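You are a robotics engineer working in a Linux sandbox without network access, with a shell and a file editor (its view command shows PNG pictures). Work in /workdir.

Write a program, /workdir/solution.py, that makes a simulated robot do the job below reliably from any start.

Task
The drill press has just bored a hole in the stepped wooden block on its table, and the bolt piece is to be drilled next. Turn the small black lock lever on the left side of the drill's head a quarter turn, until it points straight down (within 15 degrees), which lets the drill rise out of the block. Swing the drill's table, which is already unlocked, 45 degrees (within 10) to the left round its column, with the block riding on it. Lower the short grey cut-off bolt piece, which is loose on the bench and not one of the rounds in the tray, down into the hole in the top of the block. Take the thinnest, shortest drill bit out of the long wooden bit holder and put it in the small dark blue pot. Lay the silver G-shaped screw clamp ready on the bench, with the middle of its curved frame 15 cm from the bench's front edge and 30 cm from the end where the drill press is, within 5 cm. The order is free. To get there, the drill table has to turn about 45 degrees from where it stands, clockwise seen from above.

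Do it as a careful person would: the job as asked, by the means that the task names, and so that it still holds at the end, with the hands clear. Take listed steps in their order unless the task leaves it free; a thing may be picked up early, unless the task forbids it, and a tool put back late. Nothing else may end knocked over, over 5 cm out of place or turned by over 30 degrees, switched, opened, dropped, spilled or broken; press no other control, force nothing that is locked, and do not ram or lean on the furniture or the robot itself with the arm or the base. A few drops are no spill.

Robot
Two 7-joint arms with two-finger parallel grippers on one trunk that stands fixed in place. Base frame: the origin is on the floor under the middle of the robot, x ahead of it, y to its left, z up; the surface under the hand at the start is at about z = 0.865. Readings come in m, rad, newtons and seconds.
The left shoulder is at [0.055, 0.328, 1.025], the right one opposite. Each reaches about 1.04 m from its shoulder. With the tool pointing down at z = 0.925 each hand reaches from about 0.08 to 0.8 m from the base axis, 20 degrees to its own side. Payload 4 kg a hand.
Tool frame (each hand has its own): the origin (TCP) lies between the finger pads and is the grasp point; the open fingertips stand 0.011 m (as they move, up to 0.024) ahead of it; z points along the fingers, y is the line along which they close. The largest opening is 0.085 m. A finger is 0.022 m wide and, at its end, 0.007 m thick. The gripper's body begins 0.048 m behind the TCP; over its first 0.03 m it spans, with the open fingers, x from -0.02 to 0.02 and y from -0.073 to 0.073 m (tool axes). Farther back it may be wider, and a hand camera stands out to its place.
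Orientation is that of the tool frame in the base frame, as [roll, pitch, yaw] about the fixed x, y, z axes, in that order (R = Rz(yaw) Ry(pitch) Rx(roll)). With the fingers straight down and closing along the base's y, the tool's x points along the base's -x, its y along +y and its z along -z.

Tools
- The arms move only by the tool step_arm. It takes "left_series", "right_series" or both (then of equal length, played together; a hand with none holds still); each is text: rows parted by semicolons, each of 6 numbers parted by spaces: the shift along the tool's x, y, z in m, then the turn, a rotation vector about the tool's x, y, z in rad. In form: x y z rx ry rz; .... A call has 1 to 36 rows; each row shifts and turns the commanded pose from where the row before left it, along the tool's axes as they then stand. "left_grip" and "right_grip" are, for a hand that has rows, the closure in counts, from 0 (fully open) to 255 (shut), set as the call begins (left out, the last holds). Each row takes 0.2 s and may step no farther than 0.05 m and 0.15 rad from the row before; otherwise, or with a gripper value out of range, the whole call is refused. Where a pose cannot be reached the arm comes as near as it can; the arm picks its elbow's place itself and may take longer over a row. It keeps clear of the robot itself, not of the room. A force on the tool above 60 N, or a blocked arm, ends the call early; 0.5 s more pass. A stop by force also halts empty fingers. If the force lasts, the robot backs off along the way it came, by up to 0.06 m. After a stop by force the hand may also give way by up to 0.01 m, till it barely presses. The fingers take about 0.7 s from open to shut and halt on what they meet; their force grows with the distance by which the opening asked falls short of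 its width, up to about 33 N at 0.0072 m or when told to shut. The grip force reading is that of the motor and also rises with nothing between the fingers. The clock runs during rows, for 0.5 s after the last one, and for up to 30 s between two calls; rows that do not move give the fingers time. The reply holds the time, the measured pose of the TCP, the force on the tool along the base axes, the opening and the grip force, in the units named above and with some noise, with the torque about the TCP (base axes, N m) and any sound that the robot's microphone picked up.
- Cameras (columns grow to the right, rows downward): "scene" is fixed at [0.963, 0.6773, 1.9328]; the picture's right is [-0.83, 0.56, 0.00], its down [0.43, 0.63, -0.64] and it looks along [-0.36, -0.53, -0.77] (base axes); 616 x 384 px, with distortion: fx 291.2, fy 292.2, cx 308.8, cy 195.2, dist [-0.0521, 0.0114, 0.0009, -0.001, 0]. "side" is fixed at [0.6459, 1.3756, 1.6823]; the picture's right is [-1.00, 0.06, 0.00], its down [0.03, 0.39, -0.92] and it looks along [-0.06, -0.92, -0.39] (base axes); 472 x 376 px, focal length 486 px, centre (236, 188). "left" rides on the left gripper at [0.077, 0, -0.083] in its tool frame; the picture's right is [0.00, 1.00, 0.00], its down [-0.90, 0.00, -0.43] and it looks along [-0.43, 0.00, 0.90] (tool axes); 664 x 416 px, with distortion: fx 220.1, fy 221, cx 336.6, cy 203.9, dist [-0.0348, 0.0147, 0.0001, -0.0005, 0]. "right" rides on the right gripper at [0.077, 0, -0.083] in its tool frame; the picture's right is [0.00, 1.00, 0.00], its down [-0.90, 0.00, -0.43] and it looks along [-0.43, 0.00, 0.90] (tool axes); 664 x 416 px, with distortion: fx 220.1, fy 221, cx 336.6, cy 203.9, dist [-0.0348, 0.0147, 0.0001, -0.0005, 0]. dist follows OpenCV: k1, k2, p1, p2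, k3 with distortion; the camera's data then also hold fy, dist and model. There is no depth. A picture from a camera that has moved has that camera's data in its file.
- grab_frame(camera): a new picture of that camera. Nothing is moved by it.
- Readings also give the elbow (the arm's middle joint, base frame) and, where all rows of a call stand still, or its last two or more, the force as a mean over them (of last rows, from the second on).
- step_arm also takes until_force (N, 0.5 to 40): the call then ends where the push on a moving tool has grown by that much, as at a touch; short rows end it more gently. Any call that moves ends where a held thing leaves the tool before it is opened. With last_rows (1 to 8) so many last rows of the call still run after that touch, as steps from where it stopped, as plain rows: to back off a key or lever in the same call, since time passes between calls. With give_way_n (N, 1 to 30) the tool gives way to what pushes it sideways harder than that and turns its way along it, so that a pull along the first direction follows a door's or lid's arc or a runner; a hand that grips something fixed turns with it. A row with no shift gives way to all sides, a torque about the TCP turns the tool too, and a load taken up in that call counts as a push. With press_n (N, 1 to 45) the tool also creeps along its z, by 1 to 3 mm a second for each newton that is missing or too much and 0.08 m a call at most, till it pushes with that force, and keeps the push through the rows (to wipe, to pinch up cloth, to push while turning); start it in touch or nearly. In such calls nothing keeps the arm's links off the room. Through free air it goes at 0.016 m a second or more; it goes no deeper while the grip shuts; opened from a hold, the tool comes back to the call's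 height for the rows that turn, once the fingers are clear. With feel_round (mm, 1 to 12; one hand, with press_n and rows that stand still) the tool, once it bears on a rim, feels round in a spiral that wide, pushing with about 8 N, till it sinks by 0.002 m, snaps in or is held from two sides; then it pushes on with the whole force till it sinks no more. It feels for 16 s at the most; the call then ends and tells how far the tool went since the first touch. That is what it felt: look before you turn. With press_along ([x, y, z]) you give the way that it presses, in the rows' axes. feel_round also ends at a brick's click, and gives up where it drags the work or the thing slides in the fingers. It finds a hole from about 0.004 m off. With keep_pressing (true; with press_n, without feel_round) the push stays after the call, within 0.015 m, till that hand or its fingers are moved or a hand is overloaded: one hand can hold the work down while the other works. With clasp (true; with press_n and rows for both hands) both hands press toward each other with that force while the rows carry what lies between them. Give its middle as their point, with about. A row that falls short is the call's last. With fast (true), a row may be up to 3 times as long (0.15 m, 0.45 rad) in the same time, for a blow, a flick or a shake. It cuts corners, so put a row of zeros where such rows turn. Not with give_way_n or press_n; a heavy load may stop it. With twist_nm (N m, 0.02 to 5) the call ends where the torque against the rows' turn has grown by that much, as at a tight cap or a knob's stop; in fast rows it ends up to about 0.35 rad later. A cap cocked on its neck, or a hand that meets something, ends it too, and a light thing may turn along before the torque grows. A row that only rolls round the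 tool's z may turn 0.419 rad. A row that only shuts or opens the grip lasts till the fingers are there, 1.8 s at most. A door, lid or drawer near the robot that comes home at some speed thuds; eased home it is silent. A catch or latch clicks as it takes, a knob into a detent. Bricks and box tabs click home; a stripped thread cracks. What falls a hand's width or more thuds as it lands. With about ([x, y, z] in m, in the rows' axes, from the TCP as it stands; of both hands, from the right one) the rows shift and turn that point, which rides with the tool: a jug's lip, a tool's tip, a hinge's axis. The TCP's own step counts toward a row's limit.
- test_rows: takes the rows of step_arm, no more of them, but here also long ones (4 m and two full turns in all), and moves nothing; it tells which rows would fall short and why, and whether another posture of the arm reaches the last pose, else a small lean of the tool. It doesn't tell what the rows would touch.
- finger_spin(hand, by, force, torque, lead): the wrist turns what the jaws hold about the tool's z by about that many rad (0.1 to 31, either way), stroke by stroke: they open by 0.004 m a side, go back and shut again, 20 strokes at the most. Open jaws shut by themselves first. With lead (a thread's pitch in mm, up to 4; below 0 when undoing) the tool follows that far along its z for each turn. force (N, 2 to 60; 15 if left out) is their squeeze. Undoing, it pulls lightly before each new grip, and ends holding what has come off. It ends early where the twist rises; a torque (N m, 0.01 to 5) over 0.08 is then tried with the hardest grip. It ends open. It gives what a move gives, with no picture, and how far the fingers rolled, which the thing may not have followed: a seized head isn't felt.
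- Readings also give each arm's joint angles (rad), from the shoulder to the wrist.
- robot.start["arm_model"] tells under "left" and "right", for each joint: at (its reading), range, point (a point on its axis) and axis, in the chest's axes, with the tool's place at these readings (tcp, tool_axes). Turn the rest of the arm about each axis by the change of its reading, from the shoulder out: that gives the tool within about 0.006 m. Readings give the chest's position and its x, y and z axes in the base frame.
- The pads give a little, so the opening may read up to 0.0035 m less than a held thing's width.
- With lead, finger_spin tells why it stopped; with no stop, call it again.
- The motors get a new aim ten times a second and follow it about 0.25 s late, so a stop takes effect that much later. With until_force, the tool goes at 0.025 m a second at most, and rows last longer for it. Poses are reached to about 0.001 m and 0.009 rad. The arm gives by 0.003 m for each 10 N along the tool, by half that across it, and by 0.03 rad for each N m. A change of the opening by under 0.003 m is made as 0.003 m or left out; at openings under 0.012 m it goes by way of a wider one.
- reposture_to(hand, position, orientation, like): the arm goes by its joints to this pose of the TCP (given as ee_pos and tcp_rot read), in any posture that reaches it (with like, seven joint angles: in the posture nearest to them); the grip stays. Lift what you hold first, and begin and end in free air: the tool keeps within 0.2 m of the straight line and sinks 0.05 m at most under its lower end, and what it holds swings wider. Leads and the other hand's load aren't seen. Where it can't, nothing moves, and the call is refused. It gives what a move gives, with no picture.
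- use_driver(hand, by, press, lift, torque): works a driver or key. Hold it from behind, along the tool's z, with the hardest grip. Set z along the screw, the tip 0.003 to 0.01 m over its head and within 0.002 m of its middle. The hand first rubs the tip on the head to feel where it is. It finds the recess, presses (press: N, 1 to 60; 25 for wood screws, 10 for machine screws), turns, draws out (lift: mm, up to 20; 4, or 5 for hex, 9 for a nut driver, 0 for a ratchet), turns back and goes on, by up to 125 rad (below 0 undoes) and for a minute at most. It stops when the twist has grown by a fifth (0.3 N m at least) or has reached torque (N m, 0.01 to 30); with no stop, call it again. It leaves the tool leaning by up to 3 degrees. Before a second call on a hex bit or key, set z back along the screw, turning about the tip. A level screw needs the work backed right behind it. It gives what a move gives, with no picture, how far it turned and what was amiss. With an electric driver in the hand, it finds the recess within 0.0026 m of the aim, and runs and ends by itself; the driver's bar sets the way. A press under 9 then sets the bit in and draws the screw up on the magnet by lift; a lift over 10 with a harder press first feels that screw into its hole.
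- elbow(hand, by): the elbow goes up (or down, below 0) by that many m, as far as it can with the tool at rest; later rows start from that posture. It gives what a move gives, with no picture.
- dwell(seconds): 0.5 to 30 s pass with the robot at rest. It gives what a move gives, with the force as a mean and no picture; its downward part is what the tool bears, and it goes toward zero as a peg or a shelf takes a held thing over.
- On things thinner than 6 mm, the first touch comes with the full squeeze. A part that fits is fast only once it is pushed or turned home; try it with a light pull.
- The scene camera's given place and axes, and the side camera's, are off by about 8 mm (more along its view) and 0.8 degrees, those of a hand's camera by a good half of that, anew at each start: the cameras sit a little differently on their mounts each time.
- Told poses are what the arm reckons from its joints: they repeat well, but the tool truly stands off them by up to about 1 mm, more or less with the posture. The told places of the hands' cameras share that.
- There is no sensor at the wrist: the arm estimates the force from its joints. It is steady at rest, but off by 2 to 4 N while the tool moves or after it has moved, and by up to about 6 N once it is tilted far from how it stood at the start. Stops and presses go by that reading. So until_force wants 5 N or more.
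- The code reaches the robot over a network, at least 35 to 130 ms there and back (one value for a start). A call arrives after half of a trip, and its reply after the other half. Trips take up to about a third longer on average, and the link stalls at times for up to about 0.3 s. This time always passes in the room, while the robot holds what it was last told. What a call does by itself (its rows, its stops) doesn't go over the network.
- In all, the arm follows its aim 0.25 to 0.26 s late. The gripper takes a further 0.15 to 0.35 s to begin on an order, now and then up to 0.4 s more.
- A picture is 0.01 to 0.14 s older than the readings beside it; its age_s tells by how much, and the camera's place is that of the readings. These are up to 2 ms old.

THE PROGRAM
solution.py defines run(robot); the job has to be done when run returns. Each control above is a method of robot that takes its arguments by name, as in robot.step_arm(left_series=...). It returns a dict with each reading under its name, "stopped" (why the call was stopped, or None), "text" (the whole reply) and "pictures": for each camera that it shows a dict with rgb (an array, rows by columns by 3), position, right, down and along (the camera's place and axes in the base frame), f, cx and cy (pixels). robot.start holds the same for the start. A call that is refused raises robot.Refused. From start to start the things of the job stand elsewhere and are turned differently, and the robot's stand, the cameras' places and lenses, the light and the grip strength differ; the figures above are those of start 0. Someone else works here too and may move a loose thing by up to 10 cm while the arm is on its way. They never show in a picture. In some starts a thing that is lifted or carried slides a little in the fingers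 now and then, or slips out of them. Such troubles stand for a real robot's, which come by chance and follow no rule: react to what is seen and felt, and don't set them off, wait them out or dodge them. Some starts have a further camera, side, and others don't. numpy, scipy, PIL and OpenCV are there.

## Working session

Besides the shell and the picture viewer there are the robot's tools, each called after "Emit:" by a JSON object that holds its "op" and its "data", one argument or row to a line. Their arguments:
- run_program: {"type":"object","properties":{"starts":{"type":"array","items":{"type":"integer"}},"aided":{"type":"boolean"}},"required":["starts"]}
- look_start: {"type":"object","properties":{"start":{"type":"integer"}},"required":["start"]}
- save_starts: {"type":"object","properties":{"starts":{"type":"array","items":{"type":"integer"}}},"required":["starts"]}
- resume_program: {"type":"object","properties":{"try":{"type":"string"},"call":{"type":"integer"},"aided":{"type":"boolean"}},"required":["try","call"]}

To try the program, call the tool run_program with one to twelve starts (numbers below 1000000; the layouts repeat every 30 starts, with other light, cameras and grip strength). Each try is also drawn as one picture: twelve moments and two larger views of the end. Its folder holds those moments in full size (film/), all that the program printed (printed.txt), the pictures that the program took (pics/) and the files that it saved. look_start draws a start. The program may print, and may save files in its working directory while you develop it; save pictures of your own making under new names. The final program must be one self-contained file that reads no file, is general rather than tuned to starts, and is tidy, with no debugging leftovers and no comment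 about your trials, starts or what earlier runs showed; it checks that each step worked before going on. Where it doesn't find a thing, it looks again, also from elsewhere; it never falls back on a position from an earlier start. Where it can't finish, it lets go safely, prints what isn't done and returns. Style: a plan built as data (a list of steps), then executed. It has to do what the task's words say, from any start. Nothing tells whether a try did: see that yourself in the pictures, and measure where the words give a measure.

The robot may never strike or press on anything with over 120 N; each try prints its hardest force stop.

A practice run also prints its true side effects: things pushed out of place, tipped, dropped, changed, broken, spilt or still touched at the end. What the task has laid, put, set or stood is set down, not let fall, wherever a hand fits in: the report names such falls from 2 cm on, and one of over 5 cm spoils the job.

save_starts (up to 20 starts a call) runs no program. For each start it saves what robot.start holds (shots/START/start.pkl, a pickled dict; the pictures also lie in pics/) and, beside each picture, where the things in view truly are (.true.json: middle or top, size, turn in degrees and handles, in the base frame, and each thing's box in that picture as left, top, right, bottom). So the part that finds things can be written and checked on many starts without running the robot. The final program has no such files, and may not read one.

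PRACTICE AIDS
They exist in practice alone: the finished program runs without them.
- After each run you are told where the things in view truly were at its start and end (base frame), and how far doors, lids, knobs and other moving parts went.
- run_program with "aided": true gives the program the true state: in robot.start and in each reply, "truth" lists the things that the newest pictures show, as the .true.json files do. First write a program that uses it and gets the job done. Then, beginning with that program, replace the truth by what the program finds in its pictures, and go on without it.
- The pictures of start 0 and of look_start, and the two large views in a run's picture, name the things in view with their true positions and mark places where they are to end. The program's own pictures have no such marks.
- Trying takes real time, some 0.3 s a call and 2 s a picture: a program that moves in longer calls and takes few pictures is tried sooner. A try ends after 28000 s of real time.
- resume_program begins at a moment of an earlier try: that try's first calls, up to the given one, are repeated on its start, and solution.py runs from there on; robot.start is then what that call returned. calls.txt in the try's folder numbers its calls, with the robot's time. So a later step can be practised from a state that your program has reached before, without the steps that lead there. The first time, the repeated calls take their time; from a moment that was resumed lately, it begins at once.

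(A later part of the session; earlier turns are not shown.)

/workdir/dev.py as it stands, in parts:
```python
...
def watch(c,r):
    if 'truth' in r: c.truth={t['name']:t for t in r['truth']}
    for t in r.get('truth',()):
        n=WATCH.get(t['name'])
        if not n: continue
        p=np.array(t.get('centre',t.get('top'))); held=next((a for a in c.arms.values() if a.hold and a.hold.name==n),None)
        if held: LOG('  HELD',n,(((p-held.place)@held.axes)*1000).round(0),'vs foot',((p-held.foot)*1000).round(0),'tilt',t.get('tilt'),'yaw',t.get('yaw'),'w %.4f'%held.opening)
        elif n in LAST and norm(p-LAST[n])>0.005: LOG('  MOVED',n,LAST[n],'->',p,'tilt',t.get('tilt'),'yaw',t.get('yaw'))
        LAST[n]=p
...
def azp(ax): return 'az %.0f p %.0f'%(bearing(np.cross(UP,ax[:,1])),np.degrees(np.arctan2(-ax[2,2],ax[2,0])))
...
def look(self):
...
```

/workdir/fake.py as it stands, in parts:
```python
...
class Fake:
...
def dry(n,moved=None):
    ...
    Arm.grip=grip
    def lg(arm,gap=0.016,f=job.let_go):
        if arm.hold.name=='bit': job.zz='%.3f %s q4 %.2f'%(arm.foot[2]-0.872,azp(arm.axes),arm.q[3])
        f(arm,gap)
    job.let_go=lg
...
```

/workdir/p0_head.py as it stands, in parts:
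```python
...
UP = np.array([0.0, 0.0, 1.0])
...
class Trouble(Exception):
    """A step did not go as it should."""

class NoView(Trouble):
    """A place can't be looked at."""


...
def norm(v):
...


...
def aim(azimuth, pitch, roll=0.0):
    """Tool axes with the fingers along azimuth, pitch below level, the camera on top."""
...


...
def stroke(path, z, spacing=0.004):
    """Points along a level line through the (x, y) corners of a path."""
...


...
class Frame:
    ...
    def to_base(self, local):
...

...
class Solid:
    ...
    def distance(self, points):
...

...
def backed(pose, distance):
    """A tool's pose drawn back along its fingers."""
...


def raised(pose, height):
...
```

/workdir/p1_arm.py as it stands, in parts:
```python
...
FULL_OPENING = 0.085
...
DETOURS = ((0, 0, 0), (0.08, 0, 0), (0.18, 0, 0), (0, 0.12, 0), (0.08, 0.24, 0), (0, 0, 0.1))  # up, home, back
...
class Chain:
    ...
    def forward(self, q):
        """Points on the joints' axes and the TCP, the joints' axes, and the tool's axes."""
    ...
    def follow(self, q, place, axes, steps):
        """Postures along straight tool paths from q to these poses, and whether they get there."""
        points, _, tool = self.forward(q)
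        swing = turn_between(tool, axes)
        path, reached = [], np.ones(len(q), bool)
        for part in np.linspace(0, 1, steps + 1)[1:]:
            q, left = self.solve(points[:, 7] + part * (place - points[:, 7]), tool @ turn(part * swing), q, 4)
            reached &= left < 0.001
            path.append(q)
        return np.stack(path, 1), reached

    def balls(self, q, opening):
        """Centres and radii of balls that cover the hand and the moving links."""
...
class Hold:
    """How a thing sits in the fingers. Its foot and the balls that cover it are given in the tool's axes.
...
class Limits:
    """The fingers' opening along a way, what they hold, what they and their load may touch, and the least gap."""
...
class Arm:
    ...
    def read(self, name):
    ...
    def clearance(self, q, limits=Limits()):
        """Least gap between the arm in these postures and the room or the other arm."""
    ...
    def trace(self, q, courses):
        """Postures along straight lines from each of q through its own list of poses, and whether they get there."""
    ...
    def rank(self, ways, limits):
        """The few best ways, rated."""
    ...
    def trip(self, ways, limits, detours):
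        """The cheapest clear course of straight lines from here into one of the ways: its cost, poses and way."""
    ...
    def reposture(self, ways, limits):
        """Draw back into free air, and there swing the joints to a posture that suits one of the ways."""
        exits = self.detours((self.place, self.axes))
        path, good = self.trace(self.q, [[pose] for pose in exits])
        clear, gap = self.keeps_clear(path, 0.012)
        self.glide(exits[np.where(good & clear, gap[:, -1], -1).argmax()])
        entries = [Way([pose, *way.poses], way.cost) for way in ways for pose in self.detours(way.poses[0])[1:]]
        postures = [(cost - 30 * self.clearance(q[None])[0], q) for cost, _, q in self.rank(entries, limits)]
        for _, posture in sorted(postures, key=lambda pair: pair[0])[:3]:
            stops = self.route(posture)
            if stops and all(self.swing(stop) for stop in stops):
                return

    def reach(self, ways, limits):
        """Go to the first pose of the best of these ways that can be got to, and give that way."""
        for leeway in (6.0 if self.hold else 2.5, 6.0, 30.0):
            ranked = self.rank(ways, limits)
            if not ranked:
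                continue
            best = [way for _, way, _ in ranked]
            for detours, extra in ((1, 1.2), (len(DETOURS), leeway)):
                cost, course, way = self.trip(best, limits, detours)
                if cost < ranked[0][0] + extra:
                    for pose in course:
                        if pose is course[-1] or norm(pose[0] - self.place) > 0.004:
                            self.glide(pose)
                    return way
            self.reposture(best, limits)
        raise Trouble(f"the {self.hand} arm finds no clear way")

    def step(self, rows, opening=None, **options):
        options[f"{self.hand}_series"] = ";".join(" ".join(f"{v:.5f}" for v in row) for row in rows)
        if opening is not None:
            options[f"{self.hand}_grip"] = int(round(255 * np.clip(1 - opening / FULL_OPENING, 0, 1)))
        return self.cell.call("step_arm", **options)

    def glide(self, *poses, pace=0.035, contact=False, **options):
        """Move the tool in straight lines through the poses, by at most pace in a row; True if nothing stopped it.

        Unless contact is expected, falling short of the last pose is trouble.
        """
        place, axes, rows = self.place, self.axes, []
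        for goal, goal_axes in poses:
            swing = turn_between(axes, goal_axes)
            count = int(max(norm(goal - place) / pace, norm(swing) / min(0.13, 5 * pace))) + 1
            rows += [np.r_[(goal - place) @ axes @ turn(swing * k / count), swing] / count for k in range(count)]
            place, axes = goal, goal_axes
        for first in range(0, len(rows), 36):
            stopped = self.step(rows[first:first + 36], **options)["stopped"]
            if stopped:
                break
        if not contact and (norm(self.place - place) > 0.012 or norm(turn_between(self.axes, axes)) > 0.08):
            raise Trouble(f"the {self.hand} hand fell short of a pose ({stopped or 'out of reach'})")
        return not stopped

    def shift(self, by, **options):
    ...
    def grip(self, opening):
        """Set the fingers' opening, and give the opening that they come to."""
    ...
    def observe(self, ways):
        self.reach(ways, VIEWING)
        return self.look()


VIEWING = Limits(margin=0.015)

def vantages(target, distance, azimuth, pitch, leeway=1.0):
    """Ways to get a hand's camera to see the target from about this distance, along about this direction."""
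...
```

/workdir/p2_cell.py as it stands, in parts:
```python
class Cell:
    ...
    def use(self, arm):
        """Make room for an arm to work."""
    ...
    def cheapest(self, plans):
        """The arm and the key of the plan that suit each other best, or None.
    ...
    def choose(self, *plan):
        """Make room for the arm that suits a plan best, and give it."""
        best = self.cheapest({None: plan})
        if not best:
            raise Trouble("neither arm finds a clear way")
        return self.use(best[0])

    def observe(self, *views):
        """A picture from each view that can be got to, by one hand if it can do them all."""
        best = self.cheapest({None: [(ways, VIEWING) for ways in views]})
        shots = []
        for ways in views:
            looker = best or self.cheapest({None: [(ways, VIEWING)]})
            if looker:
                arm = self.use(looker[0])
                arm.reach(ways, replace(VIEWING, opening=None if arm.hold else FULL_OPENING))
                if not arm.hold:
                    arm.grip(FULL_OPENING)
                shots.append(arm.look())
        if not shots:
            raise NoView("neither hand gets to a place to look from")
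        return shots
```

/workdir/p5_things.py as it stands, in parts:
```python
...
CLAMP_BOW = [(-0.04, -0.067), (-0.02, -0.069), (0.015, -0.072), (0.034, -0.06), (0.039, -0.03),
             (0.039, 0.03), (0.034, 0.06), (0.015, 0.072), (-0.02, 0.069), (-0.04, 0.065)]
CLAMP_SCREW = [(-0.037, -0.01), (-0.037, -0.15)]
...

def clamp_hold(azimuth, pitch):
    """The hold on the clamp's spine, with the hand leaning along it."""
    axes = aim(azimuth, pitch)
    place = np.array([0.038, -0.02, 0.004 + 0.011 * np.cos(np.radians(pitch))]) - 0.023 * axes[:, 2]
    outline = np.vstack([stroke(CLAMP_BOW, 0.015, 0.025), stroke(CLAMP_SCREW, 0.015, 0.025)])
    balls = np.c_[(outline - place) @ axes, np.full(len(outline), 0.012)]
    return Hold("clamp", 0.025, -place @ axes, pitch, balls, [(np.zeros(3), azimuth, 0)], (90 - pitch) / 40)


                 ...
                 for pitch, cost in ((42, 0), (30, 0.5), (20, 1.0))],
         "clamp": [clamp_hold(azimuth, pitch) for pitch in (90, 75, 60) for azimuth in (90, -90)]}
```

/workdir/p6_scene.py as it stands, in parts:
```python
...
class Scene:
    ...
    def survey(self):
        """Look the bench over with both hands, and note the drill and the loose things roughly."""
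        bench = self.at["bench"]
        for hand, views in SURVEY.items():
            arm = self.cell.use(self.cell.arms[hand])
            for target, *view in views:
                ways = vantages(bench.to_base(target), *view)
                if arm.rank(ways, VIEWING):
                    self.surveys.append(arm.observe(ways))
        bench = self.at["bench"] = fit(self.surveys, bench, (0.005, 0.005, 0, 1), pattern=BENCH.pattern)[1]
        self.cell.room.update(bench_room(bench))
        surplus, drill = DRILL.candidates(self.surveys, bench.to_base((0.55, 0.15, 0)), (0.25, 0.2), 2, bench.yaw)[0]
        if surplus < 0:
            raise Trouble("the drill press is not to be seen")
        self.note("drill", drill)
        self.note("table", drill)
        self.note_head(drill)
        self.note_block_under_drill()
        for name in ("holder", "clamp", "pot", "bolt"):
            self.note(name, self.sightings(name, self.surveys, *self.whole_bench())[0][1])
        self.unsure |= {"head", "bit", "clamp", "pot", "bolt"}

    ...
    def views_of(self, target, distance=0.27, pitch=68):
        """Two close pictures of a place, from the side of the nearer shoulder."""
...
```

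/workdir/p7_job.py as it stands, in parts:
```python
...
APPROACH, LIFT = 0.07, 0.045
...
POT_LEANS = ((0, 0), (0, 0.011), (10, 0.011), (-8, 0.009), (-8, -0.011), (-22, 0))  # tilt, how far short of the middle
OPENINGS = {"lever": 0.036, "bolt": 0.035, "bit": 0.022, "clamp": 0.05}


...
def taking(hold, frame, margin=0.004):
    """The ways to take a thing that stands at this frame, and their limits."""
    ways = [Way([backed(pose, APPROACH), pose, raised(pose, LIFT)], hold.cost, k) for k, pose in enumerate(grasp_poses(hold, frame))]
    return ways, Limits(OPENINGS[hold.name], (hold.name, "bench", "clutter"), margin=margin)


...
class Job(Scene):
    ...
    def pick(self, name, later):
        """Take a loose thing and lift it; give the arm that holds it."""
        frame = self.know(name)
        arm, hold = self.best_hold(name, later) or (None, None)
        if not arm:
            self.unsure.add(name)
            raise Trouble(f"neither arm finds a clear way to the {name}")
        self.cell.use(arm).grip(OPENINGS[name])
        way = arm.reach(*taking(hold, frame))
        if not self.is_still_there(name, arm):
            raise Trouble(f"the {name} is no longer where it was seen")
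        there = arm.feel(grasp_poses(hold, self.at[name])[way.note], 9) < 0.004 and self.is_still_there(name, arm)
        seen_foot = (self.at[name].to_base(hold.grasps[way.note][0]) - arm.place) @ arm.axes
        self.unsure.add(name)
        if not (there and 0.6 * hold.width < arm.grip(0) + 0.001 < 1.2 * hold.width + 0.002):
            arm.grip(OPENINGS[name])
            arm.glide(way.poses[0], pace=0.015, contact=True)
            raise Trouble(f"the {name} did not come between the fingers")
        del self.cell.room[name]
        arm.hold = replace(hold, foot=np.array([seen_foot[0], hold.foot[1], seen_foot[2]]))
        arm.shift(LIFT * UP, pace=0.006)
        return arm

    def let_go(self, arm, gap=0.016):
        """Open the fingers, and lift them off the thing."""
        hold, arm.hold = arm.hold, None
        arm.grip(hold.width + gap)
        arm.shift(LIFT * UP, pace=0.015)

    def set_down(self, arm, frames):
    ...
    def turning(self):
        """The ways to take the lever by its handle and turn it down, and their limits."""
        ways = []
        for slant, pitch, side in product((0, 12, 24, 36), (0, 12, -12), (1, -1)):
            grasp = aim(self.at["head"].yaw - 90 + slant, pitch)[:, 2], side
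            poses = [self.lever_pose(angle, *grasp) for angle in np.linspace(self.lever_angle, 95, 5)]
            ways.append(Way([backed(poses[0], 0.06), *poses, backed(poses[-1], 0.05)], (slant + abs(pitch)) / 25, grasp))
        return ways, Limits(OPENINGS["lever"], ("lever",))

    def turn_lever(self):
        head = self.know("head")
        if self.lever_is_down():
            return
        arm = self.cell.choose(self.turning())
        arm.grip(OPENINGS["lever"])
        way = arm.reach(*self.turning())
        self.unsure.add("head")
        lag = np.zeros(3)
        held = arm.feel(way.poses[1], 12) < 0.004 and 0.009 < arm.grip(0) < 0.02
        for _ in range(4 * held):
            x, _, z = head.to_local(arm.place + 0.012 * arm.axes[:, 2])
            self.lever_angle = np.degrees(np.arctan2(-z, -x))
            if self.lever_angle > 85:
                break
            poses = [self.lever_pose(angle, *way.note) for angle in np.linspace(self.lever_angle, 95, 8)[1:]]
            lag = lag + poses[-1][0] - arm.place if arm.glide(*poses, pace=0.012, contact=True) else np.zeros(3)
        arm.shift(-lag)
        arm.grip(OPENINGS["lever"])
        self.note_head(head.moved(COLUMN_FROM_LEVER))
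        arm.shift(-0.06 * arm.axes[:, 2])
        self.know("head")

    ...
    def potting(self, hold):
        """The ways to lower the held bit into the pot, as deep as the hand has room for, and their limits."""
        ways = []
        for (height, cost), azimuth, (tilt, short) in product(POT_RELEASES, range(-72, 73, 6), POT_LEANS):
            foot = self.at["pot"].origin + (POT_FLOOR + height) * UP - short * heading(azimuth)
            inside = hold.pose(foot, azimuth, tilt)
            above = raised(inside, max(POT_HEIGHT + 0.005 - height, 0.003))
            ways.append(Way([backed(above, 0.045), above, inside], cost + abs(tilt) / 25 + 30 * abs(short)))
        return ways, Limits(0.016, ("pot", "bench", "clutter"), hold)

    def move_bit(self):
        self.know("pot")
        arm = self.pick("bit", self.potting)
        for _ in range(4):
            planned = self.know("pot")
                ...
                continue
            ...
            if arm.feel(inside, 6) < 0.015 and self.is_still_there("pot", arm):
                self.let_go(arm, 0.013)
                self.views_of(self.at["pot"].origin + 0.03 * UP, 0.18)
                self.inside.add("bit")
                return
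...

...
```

View /workdir/v/a.png

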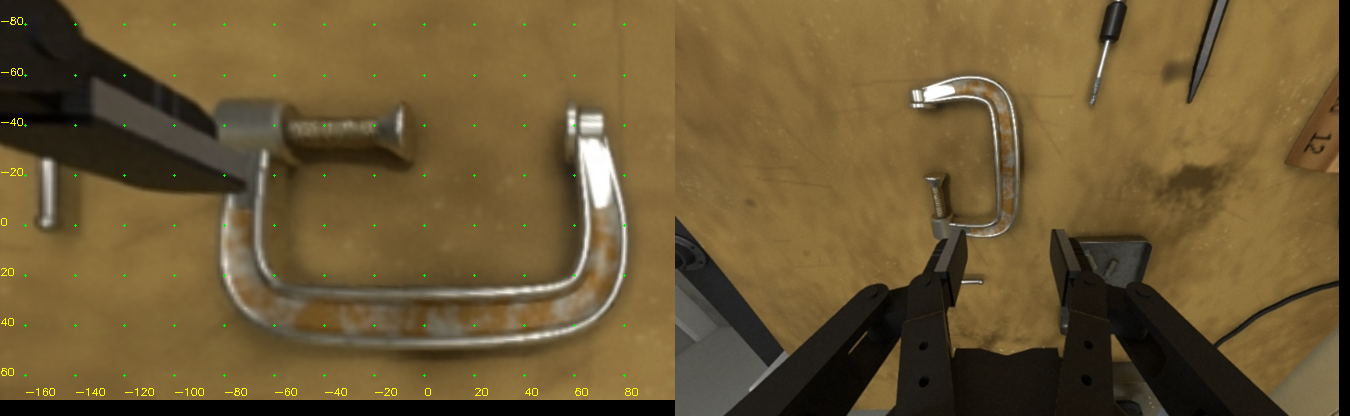

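```bash
cd /workdir && grep -B7 -m1 "TROUBLE" /tmp/fake3.txt | cut -c1-150; echo; grep -B7 -m1 "TROUBLE" /tmp/fake7.txt | cut -c1-150; echo; grep -B12 -m1 "TROUBLE" /tmp/fake10.txt | cut -c1-150; echo; grep -B12 -m1 "TROUBLE" /tmp/fake26.txt | cut -c1-150
```

```text
[57 120s] step r [ 0.5623 -0.2718  0.9901] F [0. 0. 0.] w 0.0000 f0 {'until_force': 40}  
[57 120s]   note block [ 0.6814 -0.2664  1.033 ] -45.0 0  cpu0.0
[57 120s]   note table [ 0.781 -0.35   0.865] -45.0 0  cpu0.0
[58 121s] step r [ 0.5538 -0.2802  0.9901] F [0. 0. 0.] w 0.0000 f0   
[59 122s] step r [ 0.5003 -0.2597  1.0303] F [0. 0. 0.] w 0.0000 f0   
[60 124s] step r [ 0.4238 -0.2303  1.0876] F [0. 0. 0.] w 0.0000 f0   
[61 125s] step r [ 0.585  -0.226   1.1084] F [0. 0. 0.] w 0.0000 f0   
[61 125s] TROUBLE the right hand fell short of a pose (out of reach)

[56 115s] step r [ 0.5623 -0.2717  0.9901] F [0. 0. 0.] w 0.0000 f0 {'until_force': 40}  
[56 115s]   note block [ 0.6814 -0.2664  1.033 ] -45.0 0  cpu0.0
[56 115s]   note table [ 0.781 -0.35   0.865] -45.0 0  cpu0.0
[57 116s] step r [ 0.5538 -0.2802  0.9902] F [0. 0. 0.] w 0.0000 f0   
[58 117s] step r [ 0.5003 -0.2597  1.0303] F [0. 0. 0.] w 0.0000 f0   
[59 118s] step r [ 0.5003 -0.2597  1.1103] F [0. 0. 0.] w 0.0000 f0   
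[60 120s] step r [ 0.6001 -0.2743  1.1085] F [0. 0. 0.] w 0.0000 f0   
[60 120s] TROUBLE the right hand fell short of a pose (out of reach)

[98 187s] step l [0.9935 0.2444 1.0122] F [0. 0. 0.] w 0.0030 f0   
[98 187s]   reach l 900 ways az -174 p 30 cpu1.3
[98 187s]   note pot [1.056 0.251 0.865] 0.0 0  cpu0.0
[99 189s] step l [1.0323 0.2485 0.9897] F [0. 0. 0.] w 0.0030 f0   
[100 192s] step l [1.0323 0.2485 0.9427] F [0. 0. 0.] w 0.0030 f0 {'until_force': 6}  
[100 192s]   note pot [1.056 0.251 0.865] 0.0 0  cpu0.0
[101 193s] step l [1.0323 0.2485 0.9427] F [0. 0. 0.] w 0.0160 f0 {'left_grip': 207}  
[102 194s] step l [1.0323 0.2485 0.9877] F [0. 0. 0.] w 0.0160 f0   
[103 195s] step l [0.98   0.2269 0.933 ] F [0. 0. 0.] w 0.0160 f0   
[104 196s] step l [0.98   0.2269 0.933 ] F [0. 0. 0.] w 0.0160 f0   
[104 196s]   reach l 112 ways az -162 p 36 cpu0.1
[105 197s] step l [0.98   0.2269 0.933 ] F [0. 0. 0.] w 0.0850 f0 {'left_grip': 0}  
[105 197s] TROUBLE the left arm finds no clear way

[103 199s] step l [0.953  0.1019 1.0182] F [0. 0. 0.] w 0.0030 f0   
[103 199s]   reach l 900 ways az 150 p 34 cpu1.3
[103 199s]   note pot [1.01  0.069 0.865] 0.0 0  cpu0.0
[104 200s] step l [0.9853 0.0832 0.9931] F [0. 0. 0.] w 0.0030 f0   
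[105 201s] step l [0.9853 0.0832 0.9901] F [0. 0. 0.] w 0.0030 f0 {'until_force': 6}  
[105 201s]   note pot [1.01  0.069 0.865] 0.0 0  cpu0.0
[106 202s] step l [0.9853 0.0832 0.9901] F [0. 0. 0.] w 0.0160 f0 {'left_grip': 207}  
[107 203s] step l [0.9729 0.0616 1.0192] F [0. 0. 0.] w 0.0160 f0   
[108 204s] step l [0.9216 0.1168 1.0238] F [0. 0. 0.] w 0.0160 f0   
[109 205s] step l [0.9216 0.1168 1.0238] F [0. 0. 0.] w 0.0160 f0   
[109 205s]   reach l 112 ways az 152 p 48 cpu0.1
[110 206s] step l [0.9216 0.1168 1.0238] F [0. 0. 0.] w 0.0850 f0 {'left_grip': 0}  
[110 206s] TROUBLE the left arm finds no clear way
```

```bash
cd /workdir && cat > /tmp/d.py <<'EOF'
import sys; sys.path.insert(0,'/workdir')
from fake import *
import fake
g=Arm.glide
def glide(self,*p,**k):
    q=self.q
    try: return g(self,*p,**k)
    except Trouble:
        print('from',q.round(2),azp(self.chain.forward(q)[2][0]),'to',azp(p[-1][1]),'got',self.q.round(2),azp(self.axes)); print(self.trace(q,[p])[0][0].round(2)); raise SystemExit
Arm.glide=glide
r=Arm.reach
def reach(self,ways,limits):
    try: return r(self,ways,limits)
    except Trouble:
        rk=self.rank(ways,limits); print('here',self.q.round(2),self.clearance(self.q[None]),'ranked',[(round(c,1),w.poses[0][0].round(2),azp(w.poses[0][1])) for c,w,_ in rk]); 
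        for n,so in self.cell.room.items():
            c,rr=self.chain.balls(self.q,self.opening); print(n,'%.3f'%min((s.distance(c[0])-rr).min() for s in so),end=' ')
        raise SystemExit
Arm.reach=reach
dry(int(sys.argv[1]))
EOF
export OMP_NUM_THREADS=1; (python /tmp/d.py 7 > /tmp/a.txt & python /tmp/d.py 10 > /tmp/b.txt; wait; python /tmp/d.py 26; cat /tmp/a.txt /tmp/b.txt)
```

```text
here [ 0.08  1.2  -0.96  0.25  0.75  1.08  0.22] [0.0192] ranked []
left 0.026 right 0.542 mast 0.286 bench 0.147 clutter 0.112 tools 0.072 wall 0.122 head 0.459 holder 0.019 drill 0.452 table 0.354 lever 0.523 block 0.372 clamp 0.289 pot 0.126 from [ 2.5   0.17  2.05  2.15 -2.11 -0.63  1.54] az -21 p 35 to az -43 p 30 got [ 3.01 -0.72  1.92  1.62 -1.57 -1.87  1.04] az -52 p 31
[[ 2.5   0.17  2.05  2.15 -2.11 -0.63  1.54]
 [ 2.67 -0.21  1.83  2.07 -1.8  -1.16  1.2 ]
 [ 2.87 -0.33  1.93  1.97 -1.76 -1.34  1.13]
 [ 3.01 -0.45  2.    1.86 -1.71 -1.51  1.09]
 [ 3.01 -0.58  1.99  1.74 -1.66 -1.68  1.06]
 [ 3.01 -0.7   1.95  1.63 -1.58 -1.85  1.04]]
here [ 0.28  1.22  0.12  0.51  0.59  0.68 -0.92] [0.0214] ranked []
left 0.028 right 0.510 mast 0.259 bench 0.056 clutter 0.021 tools -0.019 wall 0.094 head 0.206 holder 0.022 drill 0.201 table 0.087 lever 0.211 block 0.092 clamp 0.189 pot 0.056 
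```

```bash
cd /workdir && python - <<'EOF'
def sub(f,*pairs):
    s=open(f).read()
    for a,b in zip(pairs[::2],pairs[1::2]):
        assert a in s,(f,a); s=s.replace(a,b)
    open(f,'w').write(s)
open('ed.py','w').write('''def sub(f,*pairs):
    f='/workdir/'+f; s=open(f).read()
    for a,b in zip(pairs[::2],pairs[1::2]):
        assert s.count(a)>=1,(f,a); s=s.replace(a,b)
    open(f,'w').write(s)
def between(f,a,b,new):
    f='/workdir/'+f; s=open(f).read(); i=s.index(a); j=s.index(b,i+1) if b else len(s)
    open(f,'w').write(s[:i]+new+s[j:])
''')
EOF
python - <<'EOF'
import sys; sys.path.insert(0,'/workdir')
from ed import *
sub('p0_head.py','''class NoView(Trouble):
    """A place can't be looked at."""''','''class NoWay(Trouble):
    """No clear way leads to where a hand is wanted."""''')
sub('p6_scene.py','NoView','NoWay','''                ways = vantages(bench.to_base(target), *view)
                if arm.rank(ways, VIEWING):
                    self.surveys.append(arm.observe(ways))
''','''                with suppress(NoWay):
                    self.surveys.append(arm.observe(vantages(bench.to_base(target), *view)))
''')
between('p2_cell.py','    def observe(self, *views):',None,'''    def observe(self, *views):
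        """A picture from each view that can be got to, by one hand if it can do them all."""
        best = self.cheapest({None: [(ways, VIEWING) for ways in views]})
        shots = []
        for ways in views:
            with suppress(NoWay):
                shots.append((self.use(best[0]) if best else self.choose((ways, VIEWING))).observe(ways))
        if not shots:
            raise NoWay("neither hand gets to a place to look from")
        return shots
''')
sub('p2_cell.py','raise Trouble("neither arm finds','raise NoWay("neither arm finds')
sub('p1_arm.py','''        self.reach(ways, VIEWING)
        return self.look()
''','''        self.reach(ways, VIEWING)
        if not self.hold:
            self.grip(FULL_OPENING)
        return self.look()
''','VIEWING = Limits(margin=0.015)','VIEWING = Limits(FULL_OPENING, margin=0.02)',
'''            reached &= left < 0.001
''','''            reached &= (left < 0.001) & (np.delete(np.minimum(q - self.low, self.high - q), 3, 1).min(1) > 0.06)
''')
between('p1_arm.py','    def reach(self, ways, limits):','    def step(self','''    def reach(self, ways, limits):
        """Go to the first pose of the best of these ways that can be got to, and give that way."""
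        for leeway in (6.0 if self.hold else 2.5, 6.0, 30.0, 30.0):
            ranked = self.rank(ways, limits)
            if not ranked:
                continue
            best = [way for _, way, _ in ranked]
            for detours, extra in ((1, 1.2), (len(DETOURS), leeway)):
                cost, course, way = self.trip(best, limits, detours)
                if cost < ranked[0][0] + extra:
                    with suppress(NoWay):
                        for pose in course:
                            if pose is course[-1] or norm(pose[0] - self.place) > 0.004:
                                self.glide(pose)
                        return way
                    break
            else:
                self.reposture(best, limits)
        raise NoWay(f"the {self.hand} arm finds no clear way")

''')
sub('p1_arm.py','''            raise Trouble(f"the {self.hand} hand fell short of a pose ({stopped or 'out of reach'})")
''','''            raise Trouble(f"the {self.hand} arm was stopped: {stopped}") if stopped else NoWay("a pose is out of reach")
''','''        self.glide(exits[np.where(good & clear, gap[:, -1], -1).argmax()])
''','''        self.glide(exits[np.where(good & clear, gap[:, -1], -1).argmax()], contact=True)
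''')
between('p5_things.py','def clamp_hold(','HOLDS =','''def clamp_hold(point, width, azimuth, pitch, cost):
    """The hold across the clamp's frame at this point, with the hand leaning along it."""
    axes = aim(azimuth, pitch)
    place = np.array([*point, 0.004 + 0.011 * np.cos(np.radians(pitch))]) - 0.023 * axes[:, 2]
    outline = np.vstack([stroke(CLAMP_BOW, 0.015, 0.025), stroke(CLAMP_SCREW, 0.015, 0.025)])
    balls = np.c_[(outline - place) @ axes, np.full(len(outline), 0.012)]
    return Hold("clamp", width, -place @ axes, pitch, balls, [(np.zeros(3), azimuth, 0)], cost + (90 - pitch) / 40)


''')
sub('p5_things.py','''[clamp_hold(azimuth, pitch) for pitch in (90, 75, 60) for azimuth in (90, -90)]}''','''[clamp_hold(point, width, along + flip, pitch, cost)
                   for point, width, along, cost in (((0.037, -0.02), 0.025, 90, 0), ((-0.002, -0.071), 0.019, 0, 2))
                   for pitch in (90, 75, 60) for flip in (0, 180)]}''')
sub('p7_job.py','''    def let_go(self, arm, gap=0.016):
        """Open the fingers, and lift them off the thing."""
        hold, arm.hold = arm.hold, None
        arm.grip(hold.width + gap)
        arm.shift(LIFT * UP, pace=0.015)
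''','''    def let_go(self, arm, *way_out):
        """Open the fingers, and take them off the thing through these poses, or else upward."""
        hold, arm.hold = arm.hold, None
        arm.grip(hold.width + 0.014)
        arm.glide(*way_out or [raised((arm.place, arm.axes), LIFT)], pace=0.015, contact=True)
''','''                self.let_go(arm, 0.013)
                self.views_of(self.at["pot"].origin + 0.03 * UP, 0.18)
''','''                self.let_go(arm, above, backed(above, 0.045))
                arm.look()
                self.views_of(self.at["pot"].origin + 0.03 * UP, 0.22)
''','''OPENINGS = {"lever": 0.036, "bolt": 0.035, "bit": 0.022, "clamp": 0.05}
''','''SLACK = 0.022  # how much wider than a thing the fingers open to take it
LEVER_WIDTH = 0.0145
''','Limits(OPENINGS[hold.name],','Limits(hold.width + SLACK,','OPENINGS[name]','hold.width + SLACK','OPENINGS["lever"]','LEVER_WIDTH + SLACK',
'0.009 < arm.grip(0) < 0.02','abs(arm.grip(0) - LEVER_WIDTH) < 0.005','Limits(0.016, ("pot"','Limits(0.017, ("pot"')
sub('fake.py',"def lg(arm,gap=0.016,f=job.let_go):","def lg(arm,*gap,f=job.let_go):","f(arm,gap)","f(arm,*gap)")
sub('dev.py',"'w %.4f'%held.opening)","'w %.4f'%held.opening,'T',held.read('torque').round(2) if n=='clamp' else '')")
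EOF
export OMP_NUM_THREADS=1 OPENBLAS_NUM_THREADS=1 && (timeout 570 python fake.py 3 10 18 > /tmp/a.txt 2>&1 & timeout 570 python fake.py 7 26 23 > /tmp/b.txt 2>&1; wait; cat /tmp/a.txt /tmp/b.txt | tr -d "'" | sed 's/right/R/g;s/left/L/g')
```

```text
3  undone [] t 271 cpu 24 calls 142 swings 7 [bolt(R,50), bolt(R,50), bit(L,30), clamp(L,90)] foot 0.070 az -0 p 30 q4 0.38
10  undone [] t 249 cpu 19 calls 132 swings 2 [bolt(L,50), bolt(L,50), bit(L,30), clamp(L,90)] foot 0.008 az 6 p 30 q4 0.44
18  undone [] t 257 cpu 19 calls 136 swings 5 [bolt(R,50), bolt(R,50), bit(L,30), clamp(L,90)] foot 0.008 az -36 p 30 q4 1.77
7  undone [] t 265 cpu 25 calls 141 swings 7 [bolt(L,50), bolt(R,50), bit(L,30), clamp(L,90)] foot 0.070 az -0 p 30 q4 0.47
26  undone [] t 266 cpu 24 calls 141 swings 7 [bolt(R,50), bolt(R,50), bit(L,42), clamp(R,90)] foot 0.055 az -30 p 34 q4 0.32
23  undone [] t 276 cpu 28 calls 143 swings 5 [bolt(R,50), bolt(R,50), bit(L,42), clamp(L,90)] foot 0.055 az -36 p 34 q4 0.25
```

Emit:
{"op": "run_program", "data": {
  "starts": [26,18,7,0],
  "aided": true
}}

```text
start 26: the program ran to its end; ended at 381 s after 231 calls; force stops 0; side effects: bit was dropped, not set down; picture: runs/016_start26/film.png
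truly, at the start (base frame, m): quill lock lever middle [0.61, -0.403, 1.272], turned to 90.0 degrees (shut 0.0, open 90.0); drill table middle [0.676, -0.447, 0.978], turned to 0.0 degrees (shut 0.0, open 60.0); cut-off bolt piece middle [0.381, -0.223, 0.878], turned 121.0 degrees; holding block bore top [0.652, -0.461, 1.009], turned -90.0 degrees; dip pot middle [1.01, 0.069, 0.89], turned 98.0 degrees; rusty screw clamp middle [0.552, -0.005, 0.877], turned -90.0 degrees; workbench top [0.65, 0.39, 0.865], turned -90.0 degrees; start button middle [0.589, -0.447, 1.289], slid to -0.0 (shut 0.0, open 0.004); vice jaw middle [0.57, 0.31, 0.897], slid to -0.0 (shut -0.035, open 0.03); chuck sleeve middle [0.652, -0.461, 1.155], turned to 0.0 degrees (shut -290.0, open 700.0); 9.5 mm drill bit middle [0.652, -0.461, 1.089], turned -90.0 degrees; stop button middle [0.592, -0.485, 1.289], slid to -0.0 (shut 0.0, open 0.004); chuck collar middle [0.652, -0.461, 1.179], turned to -0.0 degrees (shut 0.0, open 360.0); speed dial middle [0.582, -0.467, 1.319], turned to -0.0 degrees (shut 0.0, open 220.0); vice screw middle [0.57, 0.219, 0.908], turned to -0.0 degrees (shut -4200.0, open 3540.0); drill vice middle [0.57, 0.297, 0.893], turned -90.0 degrees
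truly, at the end (base frame, m): quill lock lever middle [0.635, -0.401, 1.247], turned to -0.0 degrees (shut 0.0, open 90.0); drill table middle [0.709, -0.373, 0.978], turned to 45.1 degrees (shut 0.0, open 60.0); holding block bore top [0.682, -0.366, 1.009], turned -135.0 degrees; dip pot middle [1.01, 0.069, 0.89], turned 98.0 degrees; rusty screw clamp middle [0.341, -0.236, 0.877], turned -90.0 degrees; stop button middle [0.592, -0.485, 1.289], slid to -0.0 (shut 0.0, open 0.004); speed dial middle [0.582, -0.467, 1.319], turned to -0.0 degrees (shut 0.0, open 220.0); start button middle [0.589, -0.447, 1.289], slid to -0.0 (shut 0.0, open 0.004); chuck sleeve middle [0.652, -0.461, 1.191], turned to 0.0 degrees (shut -290.0, open 700.0); chuck collar middle [0.652, -0.461, 1.215], turned to -0.0 degrees (shut 0.0, open 360.0); 9.5 mm drill bit middle [0.652, -0.461, 1.125], turned -90.0 degrees; feed handle middle [0.692, -0.543, 1.298], turned to -121.3 degrees (shut -122.0, open 48.0); quill middle [0.652, -0.461, 1.292], slid to -0.036 (shut -0.036, open 0.014); hammer middle [0.59, 0.76, 0.881], turned 0.0 degrees
truly, parts that move: quill lock lever turns from 0 (shut) to 90 (open) degrees: 90 at the start, -0 to 90 on the way, -0 at the end; drill table turns from 0 (shut) to 60 (open) degrees: 0 at the start, 0 to 45.1 on the way, 45.1 at the end; start button slides from 0 (shut) to 4 (open) mm: -0 at the start, -0 to -0 on the way, -0 at the end; vice jaw slides from -35 (shut) to 30 (open) mm: -0 at the start, -0 to -0 on the way, -0 at the end; chuck sleeve turns from -290 (shut) to 700 (open) degrees: 0 at the start, 0 to 0 on the way, 0 at the end; stop button slides from 0 (shut) to 4 (open) mm: -0 at the start, -0 to -0 on the way, -0 at the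 end; chuck collar turns from 0 (shut) to 360 (open) degrees: -0 at the start, -0 to -0 on the way, -0 at the end; speed dial turns from 0 (shut) to 220 (open) degrees: -0 at the start, -0 to -0 on the way, -0 at the end
The job is done.

start 18: the program ran to its end; ended at 367 s after 229 calls; force stops 0; side effects: none; picture: runs/016_start18/film.png
truly, at the start (base frame, m): quill lock lever middle [0.71, -0.303, 1.272], turned to 90.0 degrees (shut 0.0, open 90.0); drill table middle [0.776, -0.347, 0.978], turned to 0.0 degrees (shut 0.0, open 60.0); cut-off bolt piece middle [0.679, -0.177, 0.878], turned 61.0 degrees; holding block bore top [0.752, -0.361, 1.009], turned -90.0 degrees; dip pot middle [0.747, 0.072, 0.89], turned -20.0 degrees; rusty screw clamp middle [0.652, 0.095, 0.877], turned -90.0 degrees; workbench top [0.75, 0.49, 0.865], turned -90.0 degrees; start button middle [0.689, -0.347, 1.289], slid to -0.0 (shut 0.0, open 0.004); stop button middle [0.692, -0.385, 1.289], slid to -0.0 (shut 0.0, open 0.004); speed dial middle [0.682, -0.367, 1.319], turned to -0.0 degrees (shut 0.0, open 220.0); vice screw middle [0.67, 0.319, 0.908], turned to -0.0 degrees (shut -4200.0, open 3540.0); chuck sleeve middle [0.752, -0.361, 1.155], turned to 0.0 degrees (shut -290.0, open 700.0); 9.5 mm drill bit middle [0.752, -0.361, 1.089], turned -90.0 degrees; chuck collar middle [0.752, -0.361, 1.179], turned to -0.0 degrees (shut 0.0, open 360.0); vice jaw middle [0.67, 0.41, 0.897], slid to -0.0 (shut -0.035, open 0.03); drill vice middle [0.67, 0.397, 0.893], turned -90.0 degrees
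truly, at the end (base frame, m): quill lock lever middle [0.735, -0.301, 1.247], turned to -0.0 degrees (shut 0.0, open 90.0); drill table middle [0.808, -0.274, 0.978], turned to 44.4 degrees (shut 0.0, open 60.0); holding block bore top [0.777, -0.267, 1.009], turned -135.0 degrees; dip pot middle [0.747, 0.072, 0.89], turned -20.0 degrees; rusty screw clamp middle [0.441, -0.13, 0.877], turned -90.0 degrees; workbench top [0.75, 0.49, 0.865], turned -90.0 degrees; pine offcut middle [0.65, 0.64, 0.875], turned -78.0 degrees; stop button middle [0.692, -0.385, 1.289], slid to -0.0 (shut 0.0, open 0.004); speed dial middle [0.682, -0.367, 1.319], turned to -0.0 degrees (shut 0.0, open 220.0)
truly, parts that move: quill lock lever turns from 0 (shut) to 90 (open) degrees: 90 at the start, -0 to 90 on the way, -0 at the end; drill table turns from 0 (shut) to 60 (open) degrees: 0 at the start, 0 to 44.4 on the way, 44.4 at the end; start button slides from 0 (shut) to 4 (open) mm: -0 at the start, -0 to -0 on the way, -0 at the end; stop button slides from 0 (shut) to 4 (open) mm: -0 at the start, -0 to -0 on the way, -0 at the end; speed dial turns from 0 (shut) to 220 (open) degrees: -0 at the start, -0 to -0 on the way, -0 at the end; vice screw turns from -4200 (shut) to 3540 (open) degrees: -0 at the start, -0 to -0 on the way, -0 at the end; chuck sleeve turns from -290 (shut) to 700 (open) degrees: 0 at the start, 0 to 0 on the way, 0 at the end; chuck collar turns from 0 (shut) to 360 (open) degrees: -0 at the start, -0 to -0 on the way, -0 at the end
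The job is done.

start 7: the program ran to its end; ended at 615 s after 394 calls; force stops 0; side effects: none; picture: runs/016_start7/film.png
truly, at the start (base frame, m): quill lock lever middle [0.61, -0.303, 1.272], turned to 90.0 degrees (shut 0.0, open 90.0); drill table middle [0.676, -0.347, 0.978], turned to 0.0 degrees (shut 0.0, open 60.0); cut-off bolt piece middle [0.455, 0.069, 0.878], turned 97.0 degrees; holding block bore top [0.652, -0.361, 1.009], turned -90.0 degrees; 3 mm drill bit middle [0.91, 0.386, 0.903], turned 30.0 degrees; dip pot middle [0.998, 0.081, 0.89], turned -57.0 degrees; rusty screw clamp middle [0.552, 0.095, 0.877], turned -90.0 degrees; workbench top [0.65, 0.49, 0.865], turned -90.0 degrees; start button middle [0.589, -0.347, 1.289], slid to -0.0 (shut 0.0, open 0.004); stop button middle [0.592, -0.385, 1.289], slid to -0.0 (shut 0.0, open 0.004); chuck sleeve middle [0.652, -0.361, 1.155], turned to 0.0 degrees (shut -290.0, open 700.0); 9.5 mm drill bit middle [0.652, -0.361, 1.089], turned -90.0 degrees; chuck collar middle [0.652, -0.361, 1.179], turned to -0.0 degrees (shut 0.0, open 360.0); speed dial middle [0.582, -0.367, 1.319], turned to -0.0 degrees (shut 0.0, open 220.0); vice screw middle [0.57, 0.319, 0.908], turned to -0.0 degrees (shut -4200.0, open 3540.0); split holding block middle [0.652, -0.355, 1.01], turned -90.0 degrees
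truly, at the end (base frame, m): quill lock lever middle [0.635, -0.301, 1.247], turned to -0.0 degrees (shut 0.0, open 90.0); drill table middle [0.71, -0.272, 0.978], turned to 46.4 degrees (shut 0.0, open 60.0); cut-off bolt piece middle [0.683, -0.263, 1.023], turned 10.0 degrees; holding block bore top [0.684, -0.262, 1.009], turned -137.0 degrees; dip pot middle [0.998, 0.081, 0.89], turned -57.0 degrees; rusty screw clamp middle [0.343, -0.138, 0.877], turned -90.0 degrees; workbench top [0.65, 0.49, 0.865], turned -90.0 degrees; pine offcut middle [0.55, 0.64, 0.875], turned -78.0 degrees; stop button middle [0.592, -0.385, 1.289], slid to -0.0 (shut 0.0, open 0.004); speed dial middle [0.582, -0.367, 1.319], turned to -0.0 degrees (shut 0.0, open 220.0); start button middle [0.589, -0.347, 1.289], slid to -0.0 (shut 0.0, open 0.004); feed handle middle [0.692, -0.443, 1.298], turned to -121.3 degrees (shut -122.0, open 48.0); chuck sleeve middle [0.652, -0.361, 1.191], turned to 0.0 degrees (shut -290.0, open 700.0); chuck collar middle [0.652, -0.361, 1.215], turned to -0.0 degrees (shut 0.0, open 360.0); 9.5 mm drill bit middle [0.652, -0.361, 1.125], turned -90.0 degrees; pine packer middle [0.64, 0.63, 0.881], turned -98.0 degrees
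truly, parts that move: quill lock lever turns from 0 (shut) to 90 (open) degrees: 90 at the start, -0 to 90 on the way, -0 at the end; drill table turns from 0 (shut) to 60 (open) degrees: 0 at the start, 0 to 46.4 on the way, 46.4 at the end; start button slides from 0 (shut) to 4 (open) mm: -0 at the start, -0 to -0 on the way, -0 at the end; stop button slides from 0 (shut) to 4 (open) mm: -0 at the start, -0 to -0 on the way, -0 at the end; chuck sleeve turns from -290 (shut) to 700 (open) degrees: 0 at the start, 0 to 0 on the way, 0 at the end; chuck collar turns from 0 (shut) to 360 (open) degrees: -0 at the start, -0 to -0 on the way, -0 at the end; speed dial turns from 0 (shut) to 220 (open) degrees: -0 at the start, -0 to -0 on the way, -0 at the end; vice screw turns from -4200 (shut) to 3540 (open) degrees: -0 at the start, -0 to -0 on the way, -0 at the end
put the bit in the pot: the bit does not go into the pot
put the bit in the pot: the bit did not come between the fingers
put the bit in the pot: the bit did not come between the fingers
put the bit in the pot: the bit did not come between the fingers
put the bit in the pot: the bit did not come between the fingers
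put the bit in the pot: the bit did not come between the fingers
Not done: put the bit in the pot.

start 0: the program ran to its end; ended at 433 s after 267 calls; force stops 0; side effects: none; picture: runs/016_start0/film.png
truly, at the start (base frame, m): quill lock lever middle [0.61, -0.253, 1.272], turned to 90.0 degrees (shut 0.0, open 90.0); drill table middle [0.676, -0.297, 0.978], turned to 0.0 degrees (shut 0.0, open 60.0); cut-off bolt piece middle [0.656, -0.183, 0.878], turned -9.0 degrees; holding block bore top [0.652, -0.311, 1.009], turned -90.0 degrees; 3 mm drill bit middle [0.91, 0.436, 0.903], turned 30.0 degrees; dip pot middle [0.851, 0.048, 0.89], turned 48.0 degrees; rusty screw clamp middle [0.547, 0.077, 0.877], turned -91.0 degrees; workbench top [0.65, 0.54, 0.865], turned -90.0 degrees; chuck sleeve middle [0.652, -0.311, 1.155], turned to 0.0 degrees (shut -290.0, open 700.0); 9.5 mm drill bit middle [0.652, -0.311, 1.089], turned -90.0 degrees; chuck collar middle [0.652, -0.311, 1.179], turned to -0.0 degrees (shut 0.0, open 360.0); vice screw middle [0.57, 0.369, 0.908], turned to -0.0 degrees (shut -4200.0, open 3540.0); quill middle [0.652, -0.311, 1.256], slid to -0.0 (shut -0.036, open 0.014); split holding block middle [0.652, -0.305, 1.01], turned -90.0 degrees; vice jaw middle [0.57, 0.46, 0.897], slid to -0.0 (shut -0.035, open 0.03); drill vice middle [0.57, 0.447, 0.893], turned -90.0 degrees
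truly, at the end (base frame, m): quill lock lever middle [0.635, -0.251, 1.247], turned to -0.0 degrees (shut 0.0, open 90.0); drill table middle [0.709, -0.223, 0.978], turned to 45.3 degrees (shut 0.0, open 60.0); holding block bore top [0.681, -0.218, 1.009], turned -135.0 degrees; dip pot middle [0.851, 0.048, 0.89], turned 48.0 degrees; rusty screw clamp middle [0.339, -0.089, 0.877], turned -92.0 degrees; workbench top [0.65, 0.54, 0.865], turned -90.0 degrees; pine offcut middle [0.55, 0.69, 0.875], turned -78.0 degrees; vice jaw middle [0.57, 0.46, 0.897], slid to -0.0 (shut -0.035, open 0.03); pine packer middle [0.64, 0.68, 0.881], turned -98.0 degrees; drill vice middle [0.57, 0.447, 0.893], turned -90.0 degrees; feed handle middle [0.692, -0.393, 1.298], turned to -121.3 degrees (shut -122.0, open 48.0); chuck sleeve middle [0.652, -0.311, 1.191], turned to 0.0 degrees (shut -290.0, open 700.0); vice screw middle [0.57, 0.369, 0.908], turned to -0.0 degrees (shut -4200.0, open 3540.0); chuck collar middle [0.652, -0.311, 1.215], turned to -0.0 degrees (shut 0.0, open 360.0); 9.5 mm drill bit middle [0.652, -0.311, 1.125], turned -90.0 degrees; quill middle [0.652, -0.311, 1.292], slid to -0.036 (shut -0.036, open 0.014)
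truly, parts that move: quill lock lever turns from 0 (shut) to 90 (open) degrees: 90 at the start, -0 to 90 on the way, -0 at the end; drill table turns from 0 (shut) to 60 (open) degrees: 0 at the start, 0 to 45.4 on the way, 45.3 at the end; chuck sleeve turns from -290 (shut) to 700 (open) degrees: 0 at the start, 0 to 0 on the way, 0 at the end; chuck collar turns from 0 (shut) to 360 (open) degrees: -0 at the start, -0 to -0 on the way, -0 at the end; vice screw turns from -4200 (shut) to 3540 (open) degrees: -0 at the start, -0 to -0 on the way, -0 at the end; quill slides from -36 (shut) to 14 (open) mm: -0 at the start, -36 to -0 on the way, -36 at the end; vice jaw slides from -35 (shut) to 30 (open) mm: -0 at the start, -0 to -0 on the way, -0 at the end; clamp pad slides from -34 (shut) to 58 (open) mm: 0 at the start, 0 to 0 on the way, -0 at the end
The job is done.
```

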